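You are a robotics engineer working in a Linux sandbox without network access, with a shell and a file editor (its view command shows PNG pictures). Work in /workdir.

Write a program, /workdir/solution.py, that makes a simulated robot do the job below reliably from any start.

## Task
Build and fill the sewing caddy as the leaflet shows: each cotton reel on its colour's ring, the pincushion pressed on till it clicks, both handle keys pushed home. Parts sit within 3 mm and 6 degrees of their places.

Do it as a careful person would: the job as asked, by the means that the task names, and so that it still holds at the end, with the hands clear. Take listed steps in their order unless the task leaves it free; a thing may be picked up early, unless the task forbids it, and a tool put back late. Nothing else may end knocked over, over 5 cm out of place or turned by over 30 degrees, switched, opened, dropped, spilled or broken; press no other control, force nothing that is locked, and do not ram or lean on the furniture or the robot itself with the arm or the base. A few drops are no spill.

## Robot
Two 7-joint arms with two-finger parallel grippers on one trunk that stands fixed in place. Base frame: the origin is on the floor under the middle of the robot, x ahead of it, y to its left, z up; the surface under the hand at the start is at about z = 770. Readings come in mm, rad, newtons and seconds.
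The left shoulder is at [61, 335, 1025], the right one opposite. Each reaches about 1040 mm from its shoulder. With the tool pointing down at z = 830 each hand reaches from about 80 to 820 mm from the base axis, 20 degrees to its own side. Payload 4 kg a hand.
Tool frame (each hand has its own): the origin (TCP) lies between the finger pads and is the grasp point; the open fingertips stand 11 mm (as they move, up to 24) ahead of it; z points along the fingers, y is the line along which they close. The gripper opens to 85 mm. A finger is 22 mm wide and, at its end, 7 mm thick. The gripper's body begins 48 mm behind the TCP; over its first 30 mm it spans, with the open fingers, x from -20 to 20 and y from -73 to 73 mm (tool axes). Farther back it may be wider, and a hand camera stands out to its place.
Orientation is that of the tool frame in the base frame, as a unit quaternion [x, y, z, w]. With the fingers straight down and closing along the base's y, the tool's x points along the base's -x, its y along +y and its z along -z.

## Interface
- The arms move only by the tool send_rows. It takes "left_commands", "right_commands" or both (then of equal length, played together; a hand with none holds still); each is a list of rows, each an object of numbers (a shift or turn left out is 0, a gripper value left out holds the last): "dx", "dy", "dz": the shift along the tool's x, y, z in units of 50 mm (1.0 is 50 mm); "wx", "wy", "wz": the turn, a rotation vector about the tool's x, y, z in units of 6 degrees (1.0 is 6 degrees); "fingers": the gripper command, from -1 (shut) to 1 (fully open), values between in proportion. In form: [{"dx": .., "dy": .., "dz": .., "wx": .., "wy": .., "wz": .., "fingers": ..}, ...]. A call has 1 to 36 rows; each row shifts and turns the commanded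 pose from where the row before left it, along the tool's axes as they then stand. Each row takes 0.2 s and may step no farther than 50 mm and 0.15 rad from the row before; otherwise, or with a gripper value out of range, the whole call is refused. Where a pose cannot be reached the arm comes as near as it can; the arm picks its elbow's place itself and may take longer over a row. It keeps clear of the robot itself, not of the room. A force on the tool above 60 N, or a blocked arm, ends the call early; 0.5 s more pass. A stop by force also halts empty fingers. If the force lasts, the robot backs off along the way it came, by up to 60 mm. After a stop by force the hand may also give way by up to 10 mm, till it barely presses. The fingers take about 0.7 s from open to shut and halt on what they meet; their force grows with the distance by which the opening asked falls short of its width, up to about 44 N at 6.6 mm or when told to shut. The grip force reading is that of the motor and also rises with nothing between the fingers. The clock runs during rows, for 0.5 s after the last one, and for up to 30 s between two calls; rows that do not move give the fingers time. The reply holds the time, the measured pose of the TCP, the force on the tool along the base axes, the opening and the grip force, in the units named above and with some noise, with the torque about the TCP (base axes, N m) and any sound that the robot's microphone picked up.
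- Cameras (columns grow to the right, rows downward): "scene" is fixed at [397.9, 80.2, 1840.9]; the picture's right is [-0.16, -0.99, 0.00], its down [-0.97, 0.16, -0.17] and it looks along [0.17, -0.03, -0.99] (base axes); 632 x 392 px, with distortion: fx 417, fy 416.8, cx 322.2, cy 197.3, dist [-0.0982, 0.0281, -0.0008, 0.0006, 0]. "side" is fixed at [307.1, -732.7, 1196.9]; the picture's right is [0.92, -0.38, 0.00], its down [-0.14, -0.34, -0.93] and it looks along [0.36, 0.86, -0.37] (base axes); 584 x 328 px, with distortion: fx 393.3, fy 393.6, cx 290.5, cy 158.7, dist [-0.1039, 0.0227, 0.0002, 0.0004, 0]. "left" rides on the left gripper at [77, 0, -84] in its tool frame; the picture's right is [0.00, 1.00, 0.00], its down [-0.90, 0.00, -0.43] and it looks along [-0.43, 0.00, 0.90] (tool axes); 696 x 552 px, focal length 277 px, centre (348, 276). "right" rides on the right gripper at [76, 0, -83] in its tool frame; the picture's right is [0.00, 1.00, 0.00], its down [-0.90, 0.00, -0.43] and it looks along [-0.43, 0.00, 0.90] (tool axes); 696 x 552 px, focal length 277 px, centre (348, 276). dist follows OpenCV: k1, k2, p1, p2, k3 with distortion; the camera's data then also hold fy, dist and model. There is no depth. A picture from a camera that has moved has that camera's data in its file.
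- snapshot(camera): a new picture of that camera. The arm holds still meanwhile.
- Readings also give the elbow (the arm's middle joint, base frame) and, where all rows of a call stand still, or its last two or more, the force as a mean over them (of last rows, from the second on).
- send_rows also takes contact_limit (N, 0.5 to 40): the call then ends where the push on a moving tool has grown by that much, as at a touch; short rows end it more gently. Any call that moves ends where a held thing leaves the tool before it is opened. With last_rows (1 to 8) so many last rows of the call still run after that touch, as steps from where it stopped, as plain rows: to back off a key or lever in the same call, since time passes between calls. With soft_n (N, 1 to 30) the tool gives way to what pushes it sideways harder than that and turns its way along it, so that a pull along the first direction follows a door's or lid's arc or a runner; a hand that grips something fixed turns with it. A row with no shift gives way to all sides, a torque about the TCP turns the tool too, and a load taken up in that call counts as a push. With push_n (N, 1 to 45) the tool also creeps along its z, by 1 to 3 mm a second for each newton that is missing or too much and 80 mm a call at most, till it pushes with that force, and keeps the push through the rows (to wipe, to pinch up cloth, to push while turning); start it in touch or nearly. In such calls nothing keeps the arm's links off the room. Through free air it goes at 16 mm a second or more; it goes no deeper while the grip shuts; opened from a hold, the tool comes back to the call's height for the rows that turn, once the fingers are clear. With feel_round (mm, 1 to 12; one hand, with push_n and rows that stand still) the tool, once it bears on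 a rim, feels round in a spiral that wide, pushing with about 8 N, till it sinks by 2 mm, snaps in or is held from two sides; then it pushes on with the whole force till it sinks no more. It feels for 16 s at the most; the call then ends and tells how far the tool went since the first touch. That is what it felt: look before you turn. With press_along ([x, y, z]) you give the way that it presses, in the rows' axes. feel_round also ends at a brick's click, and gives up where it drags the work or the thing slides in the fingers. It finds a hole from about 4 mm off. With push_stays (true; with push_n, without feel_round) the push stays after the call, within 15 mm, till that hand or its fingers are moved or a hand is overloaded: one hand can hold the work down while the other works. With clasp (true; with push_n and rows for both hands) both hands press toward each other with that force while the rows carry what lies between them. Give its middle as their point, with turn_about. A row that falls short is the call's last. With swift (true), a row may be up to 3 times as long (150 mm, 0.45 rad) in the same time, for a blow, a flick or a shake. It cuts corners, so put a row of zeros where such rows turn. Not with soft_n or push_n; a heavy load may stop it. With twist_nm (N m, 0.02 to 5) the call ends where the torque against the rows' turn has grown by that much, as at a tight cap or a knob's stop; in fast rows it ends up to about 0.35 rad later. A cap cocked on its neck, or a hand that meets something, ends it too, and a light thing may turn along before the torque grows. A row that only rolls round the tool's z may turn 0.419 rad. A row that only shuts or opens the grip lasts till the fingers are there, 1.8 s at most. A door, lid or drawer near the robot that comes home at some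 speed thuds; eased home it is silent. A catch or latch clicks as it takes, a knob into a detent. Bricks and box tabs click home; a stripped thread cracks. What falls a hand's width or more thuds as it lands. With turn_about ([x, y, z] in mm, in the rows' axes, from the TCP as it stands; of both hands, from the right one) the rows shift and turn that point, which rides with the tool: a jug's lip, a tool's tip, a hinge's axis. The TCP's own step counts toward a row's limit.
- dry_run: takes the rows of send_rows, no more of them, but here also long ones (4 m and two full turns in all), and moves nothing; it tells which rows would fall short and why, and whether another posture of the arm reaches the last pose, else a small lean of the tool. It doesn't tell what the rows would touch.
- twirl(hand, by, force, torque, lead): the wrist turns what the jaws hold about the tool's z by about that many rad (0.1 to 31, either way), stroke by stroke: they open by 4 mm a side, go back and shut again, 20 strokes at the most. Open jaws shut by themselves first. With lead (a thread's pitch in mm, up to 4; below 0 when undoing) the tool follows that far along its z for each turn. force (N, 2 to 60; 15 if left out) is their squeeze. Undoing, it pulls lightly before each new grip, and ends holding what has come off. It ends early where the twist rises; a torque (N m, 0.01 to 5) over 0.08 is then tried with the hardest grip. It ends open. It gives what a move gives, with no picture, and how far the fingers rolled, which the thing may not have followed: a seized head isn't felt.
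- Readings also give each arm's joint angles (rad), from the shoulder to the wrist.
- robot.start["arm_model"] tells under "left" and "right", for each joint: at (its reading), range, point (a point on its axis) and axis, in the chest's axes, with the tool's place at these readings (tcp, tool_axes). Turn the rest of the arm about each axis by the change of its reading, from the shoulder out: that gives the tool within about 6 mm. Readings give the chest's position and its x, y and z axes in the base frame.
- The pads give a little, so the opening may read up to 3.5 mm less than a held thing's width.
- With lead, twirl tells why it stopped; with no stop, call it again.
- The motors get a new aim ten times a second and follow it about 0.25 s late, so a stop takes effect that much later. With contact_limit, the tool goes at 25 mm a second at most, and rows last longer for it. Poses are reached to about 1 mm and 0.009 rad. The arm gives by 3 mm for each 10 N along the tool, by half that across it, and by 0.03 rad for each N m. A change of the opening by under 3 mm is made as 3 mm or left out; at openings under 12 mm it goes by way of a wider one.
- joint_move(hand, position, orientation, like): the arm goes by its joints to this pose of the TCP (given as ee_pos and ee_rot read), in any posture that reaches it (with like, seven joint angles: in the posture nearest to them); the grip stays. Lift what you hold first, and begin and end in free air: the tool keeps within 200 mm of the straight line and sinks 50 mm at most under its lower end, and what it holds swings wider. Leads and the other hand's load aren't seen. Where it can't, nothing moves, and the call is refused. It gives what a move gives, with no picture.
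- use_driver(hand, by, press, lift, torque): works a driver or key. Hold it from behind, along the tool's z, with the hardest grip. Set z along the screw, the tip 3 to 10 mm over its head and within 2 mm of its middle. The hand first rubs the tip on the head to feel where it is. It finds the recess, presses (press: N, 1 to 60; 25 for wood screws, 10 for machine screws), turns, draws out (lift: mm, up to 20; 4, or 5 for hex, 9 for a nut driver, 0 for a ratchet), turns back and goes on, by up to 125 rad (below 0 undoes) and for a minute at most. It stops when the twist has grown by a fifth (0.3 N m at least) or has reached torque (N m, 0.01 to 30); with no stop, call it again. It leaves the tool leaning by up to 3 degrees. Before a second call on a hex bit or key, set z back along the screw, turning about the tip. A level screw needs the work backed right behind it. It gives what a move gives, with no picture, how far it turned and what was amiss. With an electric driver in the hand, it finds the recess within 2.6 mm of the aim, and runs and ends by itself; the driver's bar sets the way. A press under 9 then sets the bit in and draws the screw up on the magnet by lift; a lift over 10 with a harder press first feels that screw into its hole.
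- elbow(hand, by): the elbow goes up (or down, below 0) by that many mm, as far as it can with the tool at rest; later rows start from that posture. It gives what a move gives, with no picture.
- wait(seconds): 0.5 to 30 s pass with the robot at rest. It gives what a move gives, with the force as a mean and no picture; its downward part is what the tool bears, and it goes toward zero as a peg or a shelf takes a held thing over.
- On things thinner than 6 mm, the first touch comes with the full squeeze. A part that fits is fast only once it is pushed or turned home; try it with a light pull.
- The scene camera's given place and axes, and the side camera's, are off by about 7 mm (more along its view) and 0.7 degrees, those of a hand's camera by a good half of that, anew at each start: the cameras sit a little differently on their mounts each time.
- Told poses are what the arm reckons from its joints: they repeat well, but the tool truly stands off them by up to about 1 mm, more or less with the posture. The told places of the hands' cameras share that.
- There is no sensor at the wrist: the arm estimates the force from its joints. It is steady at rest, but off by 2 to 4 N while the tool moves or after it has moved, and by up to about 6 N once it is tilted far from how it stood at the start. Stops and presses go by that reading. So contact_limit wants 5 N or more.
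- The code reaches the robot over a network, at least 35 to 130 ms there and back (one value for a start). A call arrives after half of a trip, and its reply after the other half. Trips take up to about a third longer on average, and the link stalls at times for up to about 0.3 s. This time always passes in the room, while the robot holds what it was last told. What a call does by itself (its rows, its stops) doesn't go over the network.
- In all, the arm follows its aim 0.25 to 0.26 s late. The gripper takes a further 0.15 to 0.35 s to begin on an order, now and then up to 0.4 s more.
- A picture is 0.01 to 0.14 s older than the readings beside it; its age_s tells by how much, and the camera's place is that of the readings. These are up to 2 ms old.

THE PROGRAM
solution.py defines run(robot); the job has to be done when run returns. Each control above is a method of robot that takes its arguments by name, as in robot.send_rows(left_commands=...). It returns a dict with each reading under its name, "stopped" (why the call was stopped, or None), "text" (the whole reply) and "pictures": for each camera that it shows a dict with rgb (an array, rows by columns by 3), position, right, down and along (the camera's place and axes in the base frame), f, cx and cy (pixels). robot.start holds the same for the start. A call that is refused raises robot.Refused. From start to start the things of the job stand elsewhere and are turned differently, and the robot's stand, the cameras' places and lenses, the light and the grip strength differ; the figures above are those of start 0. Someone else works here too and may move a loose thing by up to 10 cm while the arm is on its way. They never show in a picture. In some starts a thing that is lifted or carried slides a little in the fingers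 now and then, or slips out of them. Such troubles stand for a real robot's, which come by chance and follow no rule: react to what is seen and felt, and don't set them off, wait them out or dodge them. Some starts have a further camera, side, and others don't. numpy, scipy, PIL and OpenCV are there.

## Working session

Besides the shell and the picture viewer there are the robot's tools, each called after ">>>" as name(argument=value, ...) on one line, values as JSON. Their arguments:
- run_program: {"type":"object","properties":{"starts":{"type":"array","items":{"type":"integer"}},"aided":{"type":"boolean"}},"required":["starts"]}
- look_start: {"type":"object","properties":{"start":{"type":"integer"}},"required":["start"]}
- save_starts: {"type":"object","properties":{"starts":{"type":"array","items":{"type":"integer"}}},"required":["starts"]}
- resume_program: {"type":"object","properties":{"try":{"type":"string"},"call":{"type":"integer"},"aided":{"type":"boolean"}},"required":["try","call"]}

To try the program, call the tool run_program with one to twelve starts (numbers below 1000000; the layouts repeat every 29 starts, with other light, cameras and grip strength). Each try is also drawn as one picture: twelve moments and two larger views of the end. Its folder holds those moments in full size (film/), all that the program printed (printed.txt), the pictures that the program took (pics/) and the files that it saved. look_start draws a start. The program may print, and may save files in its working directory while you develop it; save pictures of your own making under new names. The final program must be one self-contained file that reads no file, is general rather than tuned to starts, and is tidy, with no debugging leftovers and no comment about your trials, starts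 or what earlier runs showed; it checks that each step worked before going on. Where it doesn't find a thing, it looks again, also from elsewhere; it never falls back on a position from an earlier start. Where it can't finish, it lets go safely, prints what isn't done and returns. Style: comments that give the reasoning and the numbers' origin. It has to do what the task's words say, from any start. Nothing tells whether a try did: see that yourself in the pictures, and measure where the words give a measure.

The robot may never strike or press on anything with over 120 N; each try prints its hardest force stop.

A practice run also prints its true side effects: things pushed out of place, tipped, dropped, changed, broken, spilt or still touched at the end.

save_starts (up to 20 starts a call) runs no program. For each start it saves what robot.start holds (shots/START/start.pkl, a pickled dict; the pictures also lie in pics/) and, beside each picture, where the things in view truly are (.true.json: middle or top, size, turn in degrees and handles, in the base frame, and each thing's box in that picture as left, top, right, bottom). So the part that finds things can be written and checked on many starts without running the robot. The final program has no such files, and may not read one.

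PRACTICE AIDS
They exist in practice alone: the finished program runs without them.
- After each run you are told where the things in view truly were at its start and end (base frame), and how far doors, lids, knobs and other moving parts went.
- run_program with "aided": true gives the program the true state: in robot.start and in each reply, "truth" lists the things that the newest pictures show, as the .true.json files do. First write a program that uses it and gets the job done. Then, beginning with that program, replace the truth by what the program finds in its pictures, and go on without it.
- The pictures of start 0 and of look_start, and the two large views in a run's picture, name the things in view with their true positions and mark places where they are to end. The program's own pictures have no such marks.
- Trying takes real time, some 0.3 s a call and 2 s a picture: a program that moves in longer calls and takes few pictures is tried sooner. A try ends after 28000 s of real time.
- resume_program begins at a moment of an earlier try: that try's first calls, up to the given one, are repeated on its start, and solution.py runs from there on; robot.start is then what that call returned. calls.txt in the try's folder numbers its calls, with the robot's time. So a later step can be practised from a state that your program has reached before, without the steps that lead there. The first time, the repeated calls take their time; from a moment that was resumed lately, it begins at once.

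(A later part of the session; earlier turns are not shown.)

```bash
cd /workdir && W=250 ./R 16 50 738 765; echo ...; W=250 ./R 16 50 810 940
```

```text
 view 137 right
CHECK key [0.76/62, 0.85/48] (-15.00 -0.69 -0.78 | -0.34 -0.60 0.08)
 . 491 r 13 [ 575.9 -242.9 1006.6] err [115.9 187.1 -33.4] 20.30 F [1. 1.9 0.9] w 22.6 0.1 room 104 elb 19 q [-2.9 -0.4 -3.1 1.6 -3.1 -0.9 2.9] t 818.8 1426 ['right hand out of reach, approached as far as the arm can: row 7 (row 7: joint 3, 5 at its 
 . 492 r 6 [ 540.2 -298.2 1016.3] err [ 80.2 131.8 -23.7] 15.15 F [1.6 1.6 0.6] w 22.6 0.2 room 93 elb 19 q [-3. -0.3 -3.1 1.6 -3.1 -1. 3. ] t 819.8 1427 ['right hand out of reach, approached as far as the arm can: row 2 (row 2: joint 3, 5 at its end
TROUBLE the right hand fell short of where it was to go call 492
 . 493 r 26 [ 557.5 -274.5 1028.9] err [-180.8 -191.3 0.4] 95.23 F [1.4 1.9 0.9] w 22.6 0.0 room 64 elb 19 q [-3. -0.4 -3.1 1.3 -3.1 -1.3 2.7] t 822.5 1431 ['right hand out of reach, approached as far as the arm can: row 5 (row 5: joint 3, 5 at its e
 . 494 r 6 [ 524.2 -326.8 1033.1] err [ 64.2 103.2 -6.9] 7.08 F [1.7 1.9 0.1] w 22.6 0.1 room 67 elb 19 q [-3.1 -0.4 -3.1 1.5 -3.1 -1.3 2.9] t 824.3 1432 ['right hand out of reach, approached as far as the arm can: row 2 (row 2: joint 1, 3, 5 at its 
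watcher the right hand fell short of where it was to go
 . 495 r 22 [ 557.1 -298.3 1017.4] err [-184.1 -154.1 84.6] 101.08 F [ 2.2 2. -1.3] w 22.6 0.1 room 91 elb 17 q [-3. -0.3 -3.1 1.6 -3.1 -1. 3.1] t 825.9 1434 ['right hand out of reach, approached as far as the arm can: row 4 (row 4: joint 3, 5, 7 at 
 . 496 r 5 [ 543.6 -313.4 1020.4] err [ 83.6 116.6 -19.6] 16.64 F [1. 2.2 0.3] w 22.6 0.1 room 89 elb 19 q [-3. -0.3 -3.1 1.6 -3.1 -1. 3.1] t 826.7 1435 ['right hand out of reach, approached as far as the arm can: row 1 (row 1: joint 1, 3, 5, 7 at it
watcher the right hand fell short of where it was to go
 . 497 r 17 [ 545.6 -310.4 1019. ] err [-159.8 -170.5 86.2] 89.83 F [1.1 1.3 0.6] w 22.6 0.1 room 91 elb 19 q [-3. -0.3 -3.1 1.6 -3.1 -1. 3.1] t 827.7 1437 ['right hand out of reach, approached as far as the arm can: row 1 (row 1: joint 1, 3, 5, 7 at
 . 498 r 5 [ 537.7 -320.6 1020.8] err [ 77.7 109.4 -19.2] 15.64 F [1.6 1.9 0.3] w 22.6 0.1 room 89 elb 20 q [-3. -0.3 -3. 1.6 -3.1 -1.1 3.1] t 828.5 1437 ['right hand out of reach, approached as far as the arm can: row 1 (row 1: joint 1, 3, 5, 7 at i
watcher the right hand fell short of where it was to go
 . 499 r 17 [ 538.9 -318. 1020. ] err [-202.3 -183.8 52.2] 97.99 F [1.4 1. 0.2] w 22.6 0.0 room 89 elb 19 q [-3. -0.3 -3. 1.6 -3.1 -1.1 3.1] t 829.5 1438 ['right hand out of reach, approached as far as the arm can: row 1 (row 1: joint 1, 3, 5, 7 at i
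 . 500 r 5 [ 525.7 -333.9 1023.6] err [ 65.7 96.1 -16.4] 13.91 F [1.2 1. 1.2] w 22.6 0.1 room 85 elb 22 q [-3. -0.3 -3. 1.6 -3.1 -1.1 3.1] t 830.4 1439 ['right hand out of reach, approached as far as the arm can: row 1 (row 1: joint 1, 3, 5, 7 at its
watcher the right hand fell short of where it was to go
 . 501 r 22 [ 552.1 -298.9 1024.8] err [-166.3 -218.7 -3.7] 103.43 F [0.5 1.6 1. ] w 22.6 0.1 room 55 elb 20 q [-3. -0.5 -3. 1.3 -3.1 -1.4 2.8] t 832.5 1442 ['right hand out of reach, approached as far as the arm can: row 4 (row 4: joint 3, 5 at its 
 . 502 r 5 [ 538.5 -317.9 1026.5] err [ 78.5 112.1 -13.5] 8.36 F [1.2 1.5 0.8] w 22.6 0.0 room 58 elb 20 q [-3. -0.4 -3. 1.4 -3.1 -1.4 2.8] t 833.5 1443 ['right hand out of reach, approached as far as the arm can: row 1 (row 1: joint 1, 3, 5 at its e
watcher the right hand fell short of where it was to go
 . 503 r 24 [ 489.6 -309.1 1050.4] err [-248.5 -186.5 0.1] 88.26 F [1. 2.1 1.1] w 22.6 0.0 room 49 elb 19 q [-3. -0.4 -3.1 1.4 -3.1 -1.4 2.7] t 835.2 1444 ['right hand out of reach, approached as far as the arm can: row 5 (row 5: joint 3, 5 at its en
 . 504 r 4 [ 482.3 -336.6 1046.9] err [22.3 93.4 6.9] 9.81 F [1.4 2. 0.1] w 22.6 0.1 room 55 elb 22 q [-3.1 -0.3 -3. 1.5 -3.1 -1.4 2.8] t 836.8 1446 ['right hand out of reach, approached as far as the arm can: row 1 (row 1: joint 1, 3, 5 at its end (
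watcher the right hand fell short of where it was to go
 view 138 right
 view 139 left
CHECK key [0.00/0, 0.78/79] (-14.83 -0.20 -0.37 | -0.78 -0.60 -0.18)
 . 507 l 5 [750.5 8. 968.9] err [ 0.5 -0.7 0.5] 0.25 F [ 1.4 -0.3 -0.1] w 52.3 0.1 room 58 elb 8 q [ 0.2 0.9 -0. 0.9 -0.8 1.1 1.5] t 839.1 1450 
 . 508 l 3 c8 [750.2 8.9 945.8] err [ 0.2 0.2 -0.6] 0.30 F [ 1.6 -0.5 -0.6] w 52.3 0.1 room 61 elb 10 q [ 0.2 1. -0. 0.9 -0.8 1. 1.5] t 840.6 1452 
...
GRIP key 16.0 [ 0.13 0.71 -0.35]
 . 539 l 5 [572. 349.5 848.6] err [0.2 0. 0.8] 0.11 F [-0.2 0.5 1.6] w 16.0 23.7 room 90 elb 10 q [ 0. 0.7 0.1 1.5 -0.1 1. 0.1] t 882.6 1509 
 . 540 l 27 [572.6 -48.5 952.8] err [-0. -0.3 -0.5] 0.16 F [-1.3 0.2 -0.1] w 16.0 24.0 room 29 elb 72 q [ 0.5 0.9 -0.5 0.9 0.5 1.4 2. ] t 888.7 1515 
 . 541 l 0 {'elbow': 72} [572.4 -48.4 953.2] F [-0.5 0. 0.6] w 16.0 23.9 room 29 elb 58 q [ 0.5 0.9 -0.4 0.9 0.4 1.4 2.1] t 889.8 1516 
 . 542 r 22 [ 508.2 -306.4 1032.7] err [ -65.6 -119.9 86.3] 102.34 F [1.8 0.6 1.2] w 22.6 0.2 room 83 elb 19 q [-3. -0.2 -3. 1.7 -3.1 -1.1 3.1] t 891.4 1518 ['right hand out of reach, approached as far as the arm can: row 4 (row 4: joint 3, 5, 7 at i
 . 543 r 4 [ 499.6 -328. 1033.6] err [ 39.6 102. -6.4] 13.70 F [1.5 1.6 0.3] w 22.6 0.1 room 80 elb 22 q [-3. -0.2 -3. 1.7 -3.1 -1.1 3.1] t 892.2 1519 ['right hand out of reach, approached as far as the arm can: row 1 (row 1: joint 1, 3, 5, 7 at its 
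watcher the right hand fell short of where it was to go
 . 544 r 14 [ 499.7 -323.9 1033.4] err [ 4.1 -139.3 17. ] 72.36 F [ 1. 2.1 -0.3] w 22.6 0.0 room 77 elb 22 q [-3. -0.2 -3. 1.7 -3.1 -1.1 3.1] t 893.0 1520 ['right hand out of reach, approached as far as the arm can: row 1 (row 1: joint 1, 3, 5, 7 at 
 . 545 r 4 [ 496.3 -331.7 1033.9] err [36.3 98.3 -6.1] 13.40 F [ 0.4 2.2 -0.2] w 22.6 0.2 room 77 elb 22 q [-3. -0.2 -3. 1.7 -3.1 -1.1 3.1] t 893.9 1521 ['right hand out of reach, approached as far as the arm can: row 1 (row 1: joint 1, 3, 5, 7 at it
watcher the right hand fell short of where it was to go
 . 546 r 18 [ 497.7 -326.6 1030.6] err [ -76.1 -150.2 49.2] 99.55 F [ 1.6 1.9 -0.7] w 22.6 0.0 room 75 elb 22 q [-3. -0.2 -3. 1.7 -3.1 -1.1 3.1] t 894.7 1522 ['right hand out of reach, approached as far as the arm can: row 1 (row 1: joint 1, 3, 5, 7 
 . 547 r 4 [ 494.1 -336.3 1032.4] err [34.1 93.7 -7.6] 13.46 F [0.7 2.4 0.2] w 22.6 0.0 room 73 elb 23 q [-3. -0.2 -3. 1.7 -3.1 -1.1 3.1] t 895.6 1523 ['right hand out of reach, approached as far as the arm can: row 1 (row 1: joint 1, 3, 5, 7 at its 
watcher the right hand fell short of where it was to go
 . 548 r 20 [ 494.1 -335. 1031.4] err [ -79.9 -112.2 58.5] 105.99 F [0.4 2.5 0.3] w 22.6 0.0 room 74 elb 23 q [-3. -0.2 -3. 1.7 -3.1 -1.1 3.1] t 896.4 1525 ['right hand out of reach, approached as far as the arm can: row 1 (row 1: joint 1, 3, 5, 7 at
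 . 549 r 4 [ 490.1 -343.7 1032.8] err [30.1 86.3 -7.2] 12.63 F [0.8 1. 0.6] w 22.6 0.1 room 73 elb 24 q [-3. -0.2 -3. 1.7 -3.1 -1.1 3.1] t 897.2 1526 ['right hand out of reach, approached as far as the arm can: row 1 (row 1: joint 1, 3, 5, 7 at its e
watcher the right hand fell short of where it was to go
 . 550 r 16 [ 491.8 -335.7 1030.8] err [ -48.8 -163.3 49.4] 86.21 F [0.2 2.4 0.8] w 22.6 0.0 room 68 elb 19 q [-3.1 -0.2 -3.1 1.7 -3. -1.1 3.1] t 898.1 1527 ['right hand out of reach, approached as far as the arm can: row 1 (row 1: joint 1, 3, 5, 7 a
 . 551 r 4 [ 489.5 -339.1 1030.9] err [29.5 90.9 -9.1] 14.25 F [0.4 2.2 0.9] w 22.6 0.0 room 68 elb 19 q [-3.1 -0.2 -3. 1.7 -3. -1.1 3.1] t 898.9 1528 ['right hand out of reach, approached as far as the arm can: row 1 (row 1: joint 1, 3, 5, 7 at its 
watcher the right hand fell short of where it was to go
 . 552 r 22 [ 494.5 -323.9 1038.5] err [ -32.2 -112.8 -54.4] 105.17 F [0.7 2.3 1. ] w 22.6 0.2 room 63 elb 19 q [-3. -0.3 -3.1 1.5 -3.1 -1.3 2.8] t 900.2 1530 ['right hand out of reach, approached as far as the arm can: row 3 (row 3: joint 1, 3, 5 at
 . 553 r 4 [ 485.5 -346.3 1038.9] err [25.5 83.7 -1.1] 6.90 F [1.6 1.8 0.3] w 22.6 0.0 room 65 elb 21 q [-3.1 -0.3 -3. 1.5 -3.1 -1.3 2.9] t 901.0 1531 ['right hand out of reach, approached as far as the arm can: row 1 (row 1: joint 1, 5 at its end (1
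watcher the right hand fell short of where it was to go
 view 144 left
 view 145 right
 slid? 0.71/55 7.7 0.73/57 8.0 (0.84 -0.09 0.03 | -4.17 0.05 -0.02)
line_up key base (649.97 -27.80 805.68 | 14.22 0.05 0.34) [0.86/227, 0.82/231] held (-0.07 0.74 0.03 | -2.32 0.00 -0.00) [0.71/55, 0.00/0]
 . 556 r 16 [ 487.8 -310.9 1034.2] err [ -7.7 -126.3 18.7] 70.55 F [0.9 1.5 0.3] w 22.6 0.0 room 61 elb 23 q [-3. -0.2 -3. 1.7 -3.1 -1.1 3.1] t 903.8 1537 ['right hand out of reach, approached as far as the arm can: row 4 (row 4: joint 5, 7 at its en
 . 557 r 4 [ 482.3 -328.1 1034.9] err [ 22.3 101.9 -5.1] 13.73 F [0.1 1.6 2.1] w 22.6 0.1 room 63 elb 19 q [-3.1 -0.2 -3. 1.7 -3.1 -1.1 3.1] t 904.7 1538 ['right hand out of reach, approached as far as the arm can: row 1 (row 1: joint 1, 3, 5, 7 at i
watcher the right hand fell short of where it was to go
 . 558 r 14 [ 482.3 -327.7 1034.5] err [ 5.4 -110.3 -27.6] 72.92 F [0.8 1.1 1.1] w 22.6 0.0 room 61 elb 19 q [-3. -0.2 -3. 1.7 -3.1 -1.1 3.1] t 905.8 1540 ['right hand out of reach, approached as far as the arm can: row 1 (row 1: joint 1, 3, 5, 7 at 
 . 559 r 4 [ 479.8 -336.7 1035.8] err [19.8 93.3 -4.2] 12.56 F [1.2 1.3 0.3] w 22.6 0.0 room 63 elb 20 q [-3.1 -0.2 -3. 1.7 -3.1 -1.1 3.1] t 906.6 1541 ['right hand out of reach, approached as far as the arm can: row 1 (row 1: joint 1, 3, 5, 7 at its
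watcher the right hand fell short of where it was to go
 view 146 left
 view 147 right
line_up key base (649.77 -27.74 805.57 | 14.25 0.08 0.39) [0.85/227, 0.87/252] held (0.57 0.25 -0.01 | -3.44 0.02 -0.02) [0.74/56, 0.00/0]
 view 148 left
 view 149 right
 slid? 0.69/58 7.5 0.75/55 8.3 (-3.14 4.24 -0.03 | 7.89 -0.03 -0.04)
line_up key base (649.80 -27.78 805.60 | 14.24 0.09 0.39) [0.85/227, 0.86/252] held (0.43 -0.53 0.02 | -0.91 0.02 -0.02) [0.69/58, 0.00/0]
 . 564 l 2 [572.7 -48.3 954.2] err [ 0.1 -0.1 0.6] 0.40 F [ 0.4 0.6 -0.7] w 16.0 23.4 room 37 elb 57 q [ 0.5 0.8 -0.4 1. 0.5 1.3 2. ] t 910.3 1551 
 . 565 r 20 [ 480.2 -334.5 1034.4] err [ -94.8 -148.3 87.4] 106.08 F [0.8 1.1 0.7] w 22.6 0.1 room 62 elb 20 q [-3. -0.2 -3. 1.7 -3.1 -1.1 3.1] t 911.3 1552 ['right hand out of reach, approached as far as the arm can: row 1 (row 1: joint 1, 3, 5, 7 a
 . 566 r 4 [ 478. -344. 1035.1] err [18. 86. -4.9] 11.93 F [0.9 1.5 0.1] w 22.6 0.1 room 63 elb 22 q [-3.1 -0.2 -3. 1.7 -3.1 -1.1 3.1] t 912.1 1554 ['right hand out of reach, approached as far as the arm can: row 1 (row 1: joint 1, 3, 5, 7 at its end
watcher the right hand fell short of where it was to go
 . 567 r 20 [ 478.4 -341.8 1034.8] err [ -96.8 -119.2 61.3] 107.17 F [ 0.8 1.5 -0.8] w 22.6 0.1 room 62 elb 21 q [-3. -0.2 -3. 1.7 -3.1 -1.1 3.1] t 913.0 1557 ['right hand out of reach, approached as far as the arm can: row 1 (row 1: joint 1, 3, 5, 7
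 . 568 r 4 [ 475.9 -349.4 1034.7] err [15.9 80.6 -5.3] 11.16 F [1.7 2.6 0. ] w 22.6 0.0 room 64 elb 22 q [-3.1 -0.2 -3. 1.7 -3.1 -1.1 3.1] t 913.8 1558 ['right hand out of reach, approached as far as the arm can: row 1 (row 1: joint 1, 5, 7 at its en
watcher the right hand fell short of where it was to go
 . 569 r 16 [ 478.1 -341.2 1032.6] err [ -63.7 -169. 50.6] 87.21 F [1.1 2.1 0.8] w 22.6 0.2 room 59 elb 22 q [-3. -0.2 -3. 1.7 -3.1 -1.1 3.1] t 914.6 1559 ['right hand out of reach, approached as far as the arm can: row 1 (row 1: joint 1, 3, 5, 7 at 
 . 570 r 4 [ 477.1 -344.5 1033.8] err [17.1 85.5 -6.2] 12.96 F [1.5 2.3 0.4] w 22.6 0.1 room 61 elb 22 q [-3. -0.2 -3. 1.7 -3.1 -1.1 3.1] t 915.5 1560 ['right hand out of reach, approached as far as the arm can: row 1 (row 1: joint 1, 3, 5, 7 at its 
watcher the right hand fell short of where it was to go
 . 571 r 18 [ 477.8 -342.5 1032.4] err [-39.9 -78.5 23.6] 93.76 F [1.3 1.2 0.8] w 22.6 0.0 room 57 elb 22 q [-3. -0.2 -3. 1.7 -3. -1.1 3.1] t 916.3 1562 ['right hand out of reach, approached as far as the arm can: row 1 (row 1: joint 1, 3, 5, 7 at it
 . 572 r 4 [ 476.4 -346.4 1033.7] err [16.4 83.6 -6.3] 13.52 F [1. 1.3 1. ] w 22.6 0.0 room 58 elb 22 q [-3. -0.2 -3. 1.7 -3. -1.1 3.1] t 917.1 1563 ['right hand out of reach, approached as far as the arm can: row 1 (row 1: joint 1, 3, 5, 7 at its en
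watcher the right hand fell short of where it was to go
 . 573 r 20 [ 488.4 -328.4 1041. ] err [ -83.2 -111.3 -52.5] 93.30 F [-0.1 0.7 1.1] w 22.6 0.2 room 61 elb 18 q [-3.1 -0.3 -3.1 1.5 -3.1 -1.3 2.8] t 918.4 1564 ['right hand out of reach, approached as far as the arm can: row 3 (row 3: joint 1, 3, 5 a
 . 574 r 4 [ 481.2 -348.6 1041. ] err [21.2 81.4 1. ] 7.03 F [ 1.3 -0.9 1. ] w 22.6 0.0 room 62 elb 22 q [-3.1 -0.3 -3. 1.5 -3.1 -1.3 2.9] t 919.4 1565 ['right hand out of reach, approached as far as the arm can: row 1 (row 1: joint 1, 5 at its end (
watcher the right hand fell short of where it was to go
 . 575 r 20 [ 484.3 -335.5 1044.9] err [ -43.6 -124.6 -48.6] 99.69 F [ 0.7 1. -0.1] w 22.6 0.0 room 51 elb 24 q [-3. -0.4 -3. 1.4 -3.1 -1.4 2.8] t 920.4 1566 ['right hand out of reach, approached as far as the arm can: row 2 (row 2: joint 1, 3, 5 at 
 . 576 r 4 [ 478. -354.9 1043.8] err [18. 75.1 3.8] 10.60 F [-0.3 0.6 -0.2] w 22.6 0.0 room 55 elb 24 q [-3.1 -0.3 -3. 1.5 -3.1 -1.4 2.9] t 921.2 1568 ['right hand out of reach, approached as far as the arm can: row 1 (row 1: joint 1, 5 at its end (1
watcher the right hand fell short of where it was to go
 view 150 left
 view 151 right
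 slid? 0.47/62 3.3 0.74/20 4.9 (-21.11 23.32 0.24 | -47.79 -0.07 -0.00)
line_up key base (650.01 -28.18 805.53 | 14.15 0.10 0.25) [0.85/251, 0.83/208] held (-21.25 22.37 0.00 | -48.96 0.00 -0.01) [0.74/20, 0.00/0]
 view 152 left
 view 153 right
 slid? 0.24/20 -0.7 0.78/20 5.4 (0.93 0.03 -0.01 | 3.36 0.00 0.00)
line_up key base (649.94 -28.19 805.57 | 14.15 0.11 0.26) [0.84/251, 0.82/208] held (0.07 1.38 -0.01 | 2.57 -0.00 0.00) [0.78/20, 0.00/0]
 view 154 left
 view 155 right
 slid? 0.22/20 -0.9 0.74/20 4.9 (1.38 -2.95 -0.00 | -0.38 -0.00 0.00)
line_up key base (649.95 -28.19 805.55 | 14.15 0.12 0.26) [0.84/253, 0.82/208] held (0.69 -1.48 -0.00 | -1.00 -0.00 0.00) [0.74/20, 0.00/0]
 . 583 l 36 [ 433.7 -140.2 870.3] err [-0.5 -0.2 26.2] 0.18 F [-0.3 0.2 -0.7] w 16.0 23.3 room 64 elb 85 q [ 1.4 0.8 0.5 1.6 0.2 0.6 -1.3] t 932.8 1588 
 . 584 l 2 [ 434.1 -139.6 843.6] F [-0.2 1. -1.1] w 16.0 24.0 room 64 elb 89 q [ 1.4 0.8 0.5 1.6 0.2 0.6 -1.3] t 933.8 1589 
 . 585 l 0 {'elbow': 89} [ 433.9 -139.7 843.6] F [-0.3 0.9 -0.5] w 16.0 24.0 room 64 elb 12 q [ 1.2 0.8 0.1 1.6 0.7 0.7 -1.7] t 935.7 1592 
 . 586 r 12 [ 478.8 -338.4 1032.9] err [ -21.8 -143.3 114. ] 57.48 F [0.5 1.9 0.3] w 22.6 0.0 room 48 elb 22 q [-3.1 -0.4 -3. 1.4 -3.1 -1.5 2.8] t 936.8 1594 ['right hand out of reach, approached as far as the arm can: row 2 (row 2: joint 1, 3, 5 at 
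 . 587 r 4 [ 473.7 -356.5 1033.8] err [13.7 73.5 -6.2] 11.86 F [1.1 0.7 2.5] w 22.6 0.1 room 53 elb 23 q [-3.1 -0.3 -3. 1.5 -3.1 -1.4 2.8] t 937.6 1595 ['right hand out of reach, approached as far as the arm can: row 1 (row 1: joint 1, 5 at its end (
watcher the right hand fell short of where it was to go
 . 588 r 15 [ 472.8 -346.5 1027.9] err [ -2.8 -94. 87.3] 74.66 F [1. 0.8 1.2] w 22.6 0.1 room 48 elb 25 q [-3.1 -0.4 -3. 1.4 -3.1 -1.5 2.8] t 938.6 1596 ['right hand out of reach, approached as far as the arm can: row 2 (row 2: joint 1, 5 at its end 
 . 589 r 4 [ 468.3 -363.8 1030.1] err [ 8.3 66.2 -9.9] 13.19 F [0. 1. 0.8] w 22.6 0.1 room 53 elb 25 q [-3.1 -0.3 -3. 1.5 -3.1 -1.4 2.8] t 939.5 1597 ['right hand out of reach, approached as far as the arm can: row 1 (row 1: joint 1, 5 at its end (1 
watcher the right hand fell short of where it was to go
 . 590 r 13 [ 469.7 -357.6 1026.9] err [ -34.2 -116.3 86.3] 65.43 F [0.8 1.7 0.9] w 22.6 0.0 room 50 elb 27 q [-3.1 -0.4 -3. 1.5 -3.1 -1.4 2.8] t 940.3 1598 ['right hand out of reach, approached as far as the arm can: row 1 (row 1: joint 1, 5 at its 
 . 591 r 4 [ 467.2 -368.4 1029.8] err [ 7.2 61.6 -10.2] 13.40 F [-0.2 1.5 0.5] w 22.6 0.0 room 53 elb 27 q [-3.1 -0.4 -3. 1.5 -3.1 -1.4 2.9] t 941.1 1599 ['right hand out of reach, approached as far as the arm can: row 1 (row 1: joint 1, 5 at its end
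watcher the right hand fell short of where it was to go
 . 592 r 17 [ 465.2 -365.7 1027.7] err [ 20.1 -57.1 58. ] 86.85 F [0.4 1.5 0.5] w 22.6 0.1 room 51 elb 28 q [-3.1 -0.4 -3. 1.5 -3.1 -1.4 2.8] t 942.0 1600 ['right hand out of reach, approached as far as the arm can: row 1 (row 1: joint 1, 5 at its en
 . 593 r 4 [ 463.5 -375. 1029.4] err [ 3.5 55. -10.6] 13.75 F [0.9 1.8 1.2] w 22.6 0.1 room 53 elb 28 q [-3.1 -0.3 -3. 1.5 -3.1 -1.4 2.9] t 942.8 1601 ['right hand out of reach, approached as far as the arm can: row 1 (row 1: joint 1, 5 at its end (1
watcher the right hand fell short of where it was to go
 . 594 r 15 [ 463.9 -371.1 1027.3] err [-25. -67.8 57.6] 75.53 F [1.1 2.1 1.6] w 22.6 0.0 room 51 elb 29 q [-3.1 -0.4 -3. 1.5 -3.1 -1.4 2.8] t 943.6 1602 ['right hand out of reach, approached as far as the arm can: row 1 (row 1: joint 1, 5 at its end
 . 595 r 4 [ 462.3 -379.7 1030.2] err [ 2.3 50.3 -9.8] 13.64 F [1.5 2.6 1.6] w 22.6 0.0 room 54 elb 30 q [-3.1 -0.3 -3. 1.5 -3.1 -1.4 2.9] t 944.6 1603 ['right hand out of reach, approached as far as the arm can: row 1 (row 1: joint 1, 5 at its end (
watcher the right hand fell short of where it was to go
 . 596 r 19 [ 457.2 -373.4 1026.3] err [ 55.7 -71.1 56.6] 96.70 F [0.4 0.6 0.4] w 22.6 0.1 room 49 elb 32 q [-3.1 -0.4 -2.9 1.5 -3.1 -1.4 2.8] t 945.7 1605 ['right hand out of reach, approached as far as the arm can: row 2 (row 2: joint 1, 5 at its e
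 . 597 r 5 [ 456.8 -385.8 1030.5] err [-3.2 44.2 -9.5] 14.37 F [-0.6 0.6 1. ] w 22.6 0.2 room 55 elb 32 q [-3.1 -0.3 -2.9 1.5 -3.1 -1.4 2.9] t 946.7 1606 ['right hand out of reach, approached as far as the arm can: row 2 (row 2: joint 1, 5 at its end
watcher the right hand fell short of where it was to go
 view 156 left
 view 157 right
 slid? 0.17/69 -2.7 0.63/106 8.6 (23.16 11.61 0.19 | 52.73 0.05 -0.08)
line_up key base (650.14 -27.86 806.27 | 14.32 -0.06 0.10) [0.73/199, 0.87/77] held (22.55 12.24 0.18 | 52.89 0.05 -0.08) [0.90/55, 0.35/51]
 . 600 r 11 [ 458.3 -375. 1025.6] err [ -44.4 -179.9 98.8] 56.96 F [0.7 1.3 0.9] w 22.6 0.1 room 51 elb 32 q [-3.1 -0.4 -2.9 1.5 -3.1 -1.4 2.8] t 948.8 1611 ['right hand out of reach, approached as far as the arm can: row 1 (row 1: joint 1, 5 at its 
 . 601 r 4 [ 457.4 -383. 1028.1] err [ -2.6 47. -11.9] 13.94 F [ 1.2 2.4 -0.5] w 22.6 0.0 room 54 elb 32 q [-3.1 -0.3 -2.9 1.5 -3.1 -1.4 2.9] t 949.6 1612 ['right hand out of reach, approached as far as the arm can: row 1 (row 1: joint 1, 5 at its en
watcher the right hand fell short of where it was to go
 . 602 r 19 [ 453.4 -376.8 1025.4] err [ 49.8 -74.5 47.8] 96.41 F [1.3 1.2 1.1] w 22.6 0.1 room 49 elb 34 q [-3. -0.4 -2.9 1.5 -3.1 -1.4 2.8] t 950.6 1614 ['right hand out of reach, approached as far as the arm can: row 2 (row 2: joint 1, 5 at its en
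 . 603 r 5 [ 453.2 -388.5 1029. ] err [ -6.8 41.5 -11. ] 14.62 F [1.3 1.8 0. ] w 22.6 0.0 room 55 elb 33 q [-3.1 -0.3 -2.9 1.5 -3.1 -1.4 2.9] t 951.7 1615 ['right hand out of reach, approached as far as the arm can: row 2 (row 2: joint 1, 5 at its en
watcher the right hand fell short of where it was to go
 view 158 left
 view 159 right
 slid? 0.65/106 9.1 0.71/97 10.0 (7.07 -6.83 0.00 | 4.61 -0.02 -0.01)
line_up key base (650.08 -27.88 806.24 | 14.33 -0.03 0.09) [0.72/199, 0.88/66] held (-0.05 0.06 0.00 | -0.01 -0.02 -0.04) [0.90/55, 0.39/51]
 . 606 r 11 [ 454.8 -377.7 1024.5] err [ -47.8 -182.6 97.7] 56.87 F [1.5 1.7 1.3] w 22.6 0.0 room 52 elb 35 q [-3. -0.4 -2.9 1.5 -3.1 -1.4 2.8] t 953.8 1620 ['right hand out of reach, approached as far as the arm can: row 1 (row 1: joint 1, 5 at its 
 . 607 r 4 [ 454.7 -385.2 1026.9] err [ -5.3 44.8 -13.1] 14.16 F [0.6 1.4 1.5] w 22.6 0.2 room 54 elb 34 q [-3.1 -0.3 -2.9 1.5 -3.1 -1.4 2.9] t 954.6 1620 ['right hand out of reach, approached as far as the arm can: row 1 (row 1: joint 1, 5 at its en
watcher the right hand fell short of where it was to go
 . 608 r 18 [ 452.4 -381.9 1026. ] err [ 48.9 -79.6 48.4] 98.13 F [1.1 1.4 1.1] w 22.6 0.0 room 52 elb 36 q [-3. -0.3 -2.9 1.5 -3.1 -1.4 2.9] t 955.5 1622 ['right hand out of reach, approached as far as the arm can: row 1 (row 1: joint 1, 5 at its en
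 . 609 r 4 [ 452.9 -387.9 1028.5] err [ -7.1 42.1 -11.5] 14.39 F [0.7 1.8 0.9] w 22.6 0.1 room 55 elb 35 q [-3.1 -0.3 -2.9 1.5 -3.1 -1.4 2.9] t 956.3 1623 ['right hand out of reach, approached as far as the arm can: row 1 (row 1: joint 1, 5 at its en
watcher the right hand fell short of where it was to go
 view 160 left
 view 161 right
 slid? 0.62/106 8.2 0.78/96 11.7 (3.59 -5.03 -0.03 | -1.67 0.02 0.01)
line_up key base (650.14 -27.73 806.19 | 14.33 -0.04 0.11) [0.73/199, 0.85/63] held (3.83 -5.53 -0.04 | -1.36 0.03 -0.04) [0.85/55, 0.67/41]
 . 612 l 35 [569.9 -48.2 956.3] err [-0.1 0.1 0. ] 10.81 F [-0.7 -0.9 0.9] w 16.0 24.1 room 32 elb 106 q [ 0.4 0.9 -0.8 0.9 0.7 1.4 1.9] t 965.3 1634 
 . 613 l 0 {'elbow': 106} [570.1 -48.2 956.3] F [-1.7 0.3 1.2] w 16.0 23.7 room 32 elb 16 q [ 0.7 0.8 -0.1 1. 0.2 1.3 2.1] t 967.5 1636 
 . 614 r 4 [ 453.2 -394.5 1030.4] err [-6.8 35.5 -9.6] 12.89 F [1.4 0.9 1.2] w 22.6 0.0 room 57 elb 36 q [-3.1 -0.3 -2.9 1.6 -3.1 -1.4 2.9] t 968.3 1637 ['right hand out of reach, approached as far as the arm can: row 1 (row 1: joint 1, 5 at its end 
 . 615 r 4 [ 452.8 -398.7 1032.5] err [-7.2 31.3 -7.5] 11.36 F [0.4 0.8 0.9] w 22.6 0.1 room 59 elb 35 q [-3.1 -0.3 -2.9 1.6 -3.1 -1.3 3. ] t 969.1 1638 ['right hand out of reach, approached as far as the arm can: row 1 (row 1: joint 1, 5 at its end 
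TROUBLE the right hand fell short of where it was to go call 615
 . 616 l 2 [570.1 -48.1 956.3] err [0.1 0.2 0. ] 10.81 F [-1.1 0.4 0. ] w 16.0 23.8 room 32 elb 17 q [ 0.7 0.8 -0.1 1. 0.2 1.3 2.1] t 970.1 1639 
 . 617 r 3 [ 453.1 -400. 1032.8] err [-6.9 30. -7.2] 11.16 F [ 0.6 0.8 -0.1] w 22.6 0.2 room 60 elb 34 q [-3.1 -0.3 -2.9 1.6 -3.1 -1.3 3. ] t 971.0 1639 ['right hand out of reach, approached as far as the arm can: row 1 (row 1: joint 1, 5 at its end 
 . 618 r 3 [ 452.7 -400.8 1033.6] err [-7.3 29.2 -6.4] 10.81 F [1. 0.7 0.3] w 22.6 0.1 room 60 elb 34 q [-3.1 -0.3 -2.9 1.6 -3.1 -1.3 3. ] t 971.8 1640 ['right hand out of reach, approached as far as the arm can: row 1 (row 1: joint 1, 5 at its end (
TROUBLE the right hand fell short of where it was to go call 618
 . 619 l 2 [570.1 -48.2 956.2] err [ 0.1 0.1 -0.1] 10.81 F [-0.6 -0.8 0.4] w 16.0 23.8 room 32 elb 16 q [ 0.7 0.8 -0.1 0.9 0.2 1.3 2.1] t 972.8 1641 
 . 620 r 3 [ 452.9 -403. 1033.5] err [-7.1 27. -6.5] 10.56 F [0.7 1.4 0.6] w 22.6 0.0 room 62 elb 34 q [-3.1 -0.3 -2.9 1.6 -3.1 -1.3 3. ] t 973.6 1642 ['right hand out of reach, approached as far as the arm can: row 1 (row 1: joint 1, 5 at its end (1
 . 621 r 3 [ 452.6 -403.7 1034.8] err [-7.4 26.3 -5.2] 10.56 F [0.5 1.6 1. ] w 22.6 0.1 room 61 elb 34 q [-3.1 -0.3 -2.9 1.6 -3.1 -1.3 3. ] t 974.5 1643 ['right hand out of reach, approached as far as the arm can: row 1 (row 1: joint 1, 5 at its end 
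TROUBLE the right hand fell short of where it was to go call 621
 . 622 l 2 [570.1 -48.1 956.3] err [0.1 0.2 0. ] 10.81 F [-1.6 -0.7 -0.2] w 16.0 23.6 room 32 elb 17 q [ 0.7 0.8 -0.1 1. 0.2 1.3 2.1] t 975.5 1644 
 . 623 r 3 [ 453.3 -405.2 1034.6] err [-6.7 24.8 -5.4] 9.80 F [1.1 1.1 1. ] w 22.6 0.1 room 63 elb 34 q [-3.1 -0.3 -2.9 1.6 -3.1 -1.3 3. ] t 976.3 1645 ['right hand out of reach, approached as far as the arm can: row 1 (row 1: joint 1, 5, 7 at its en
 . 624 r 3 [ 452.4 -409.8 1036.8] err [-7.6 20.2 -3.2] 9.26 F [1.1 1.4 0.1] w 22.6 0.1 room 64 elb 34 q [-3.1 -0.3 -2.9 1.6 -3.1 -1.3 3.1] t 977.1 1646 ['right hand out of reach, approached as far as the arm can: row 1 (row 1: joint 1, 5, 7 at its en
```

```bash
cd /workdir && grep -n '^   \. [0-9]* r ' runs/016_start50/log.txt | sed -e 's/  */ /g' | awk '{print}' | sed -e 's/err \[[^]]*\] [0-9.]*//; s/F \[[^]]*\]//' | awk -F'q \\[' '{split($2,a,"]"); print substr($1,1,90) " q " a[1]}' | awk -F: '$1<742' | tail -32
```

```text
548: . 366 r 1 [ 640.5 -364.5 849.1]  w 29.6 24.1 room 84 elb 8  q -0.1 0.7 -0. 1.5 -0. 0.8 0.1
550: . 367 r 5 [ 640.4 -364.6 873.8]   w 29.6 23.9 room 97 elb 8  q -0.1 0.7 -0. 1.5 -0. 0.8 0.1
551: . 368 r 14 [543.4 -7.4 937.2]   w 29.6 24.1 room 98 elb 27  q  0.5 0.6 -0.2 1.4 0.1 1. -0.1
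555: . 371 r 1 {'contact_limit': 8} [542.1 -8.7 929.7]   w 29.6 23.8 room 102 elb 28  q  0.5 0.6 -0.2 1.4 0.1 0.9 -0.1
556: . 372 r 1 {'contact_limit': 8} [542.2 -8.7 924.6]   w 29.6 23.6 room 103 elb 27  q  0.5 0.6 -0.1 1.4 0.1 0.9 -0.1
557: . 373 r 20 {'contact_limit': 6} [543.3 -7.9 861. ]   w 29.6 23.8 room 85 elb 28  q  0.5 0.7 -0.1 1.5 0.1 0.8 -0.1
559: . 374 r 4 {'push_n': 9} [544. -7.2 860.5]  w 29.6 23.8 room 84 elb 29  q  0.5 0.7 -0.1 1.5 0.1 0.8 -0.1
561: . 375 r 1 [543.9 -7.3 860.5]  w 36.3 0.0 room 84 elb 29  q  0.5 0.7 -0.1 1.5 0.1 0.8 -0.1
562: . 376 r 5 [543.4 -7.3 888.8]   w 36.3 0.0 room 98 elb 28  q  0.5 0.7 -0.1 1.5 0.1 0.8 -0.1
585: . 391 r 9 [ 660.1 -111.8 909.1]   w 36.3 0.0 room 21 elb 138  q -0.3 0.8 -0.7 1.8 0.1 0.1 0.6
586: . 392 r 0 {'elbow': 138} [ 659.8 -111.3 909. ]  w 36.3 0.1 room 21 elb 3  q  0.2 0.6 0. 1.8 -1.5 0.4 2. 
617: . 414 r 36 [ 549.7 -208.4 994. ]   w 36.3 0.1 room 10 elb 10  q -0.1 0.9 0.1 1. -0.8 1.9 -0.8
618: . 415 r 3 [ 588.1 -159.3 958.3]  w 36.3 0.1 room 13 elb 6  q -0. 1. 0.1 0.9 -0.8 1.8 -0.9
688: . 454 r 36 [ 562. -180.5 1017.2]   w 36.3 0.0 room 21 elb 174  q -0.9 0.7 -1. 2. -1. 0.5 2. 
689: . 455 r 2 [ 562.5 -179.2 992.6]  w 36.3 0.0 room 12 elb 191  q -0.9 0.7 -1. 2. -1. 0.4 2.1
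690: . 456 r 0 {'elbow': 191} [ 562.3 -179.1 992. ]  w 36.3 0.1 room 12 elb 17  q -0.3 0.5 -0.1 2. -1.4 0.9 2.4
711: . 470 r 23 [473.6 292.2 867.6]   w 26.5 0.0 room 36 elb 57  q -1.8 -1.1 -2.7 0.8 -2.9 -1. 1.8
715: . 472 r 3 [555.3 290.5 849. ]   w 26.5 0.1 room 15 elb 38  q -2. -1.2 -2.8 0.5 -2.9 -1.1 2. 
719: . 474 r 3 {'contact_limit': 10} [556.7 286.8 826.4]   w 26.5 0.1 room 19 elb 41  q -2. -1.3 -2.8 0.6 -2.9 -1.1 1.9
720: . 475 r 1 {'contact_limit': 8} [555.4 289.5 825. ]   w 26.5 0.0 room 20 elb 41  q -2. -1.3 -2.8 0.6 -2.9 -1. 1.9
721: . 476 r 1 [555.5 289.4 824.9]  w 16.0 23.7 room 22 elb 44  q -2. -1.2 -2.8 0.6 -2.9 -1. 1.9
723: . 477 r 5 [555.4 289.6 850. ]   w 16.0 23.7 room 20 elb 41  q -2. -1.2 -2.8 0.6 -2.9 -1.1 2. 
724: . 478 r 18 [711.6 -12.8 958.2]   w 16.0 23.5 room 45 elb 19  q -2.6 -0.7 -3.1 1.3 -3. -0.5 2.8
729: . 482 r 2 {'contact_limit': 8} [713.6 -12.7 946.1]   w 16.0 24.0 room 25 elb 22  q -2.6 -0.7 -3. 1.4 -3. -0.4 2.8
730: . 483 r 1 {'contact_limit': 8} [713.5 -12.6 943. ]   w 16.0 24.0 room 24 elb 22  q -2.6 -0.7 -3. 1.4 -3. -0.4 2.8
731: . 484 r 8 {'contact_limit': 6} [714.6 -12. 940.5]   w 16.0 23.7 room 20 elb 24  q -2.6 -0.7 -3. 1.4 -3. -0.4 2.7
732: . 485 r 1 {'contact_limit': 8} [715.8 -11.7 940.6]   w 16.0 23.9 room 25 elb 21  q -2.6 -0.7 -3. 1.4 -3. -0.4 2.8
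733: . 486 r 9 {'contact_limit': 7} [727.7 -9.5 940.8]   w 16.0 24.2 room 29 elb 19  q -2.6 -0.7 -3.1 1.3 -3. -0.5 2.8
735: . 487 r 1 [727.5 -9.6 938.5]  w 22.6 0.0 room 28 elb 19  q -2.6 -0.7 -3.1 1.3 -3. -0.4 2.8
736: . 488 r 4 [728.1 -9.8 965.7]   w 22.6 0.0 room 40 elb 16  q -2.6 -0.7 -3.1 1.3 -3. -0.5 2.8
740: . 491 r 13 [ 575.9 -242.9 1006.6]   w 22.6 0.1 room 104 elb 19  q -2.9 -0.4 -3.1 1.6 -3.1 -0.9 2.9
741: . 492 r 6 [ 540.2 -298.2 1016.3]   w 22.6 0.2 room 93 elb 19  q -3. -0.3 -3.1 1.6 -3.1 -1. 3. 
```

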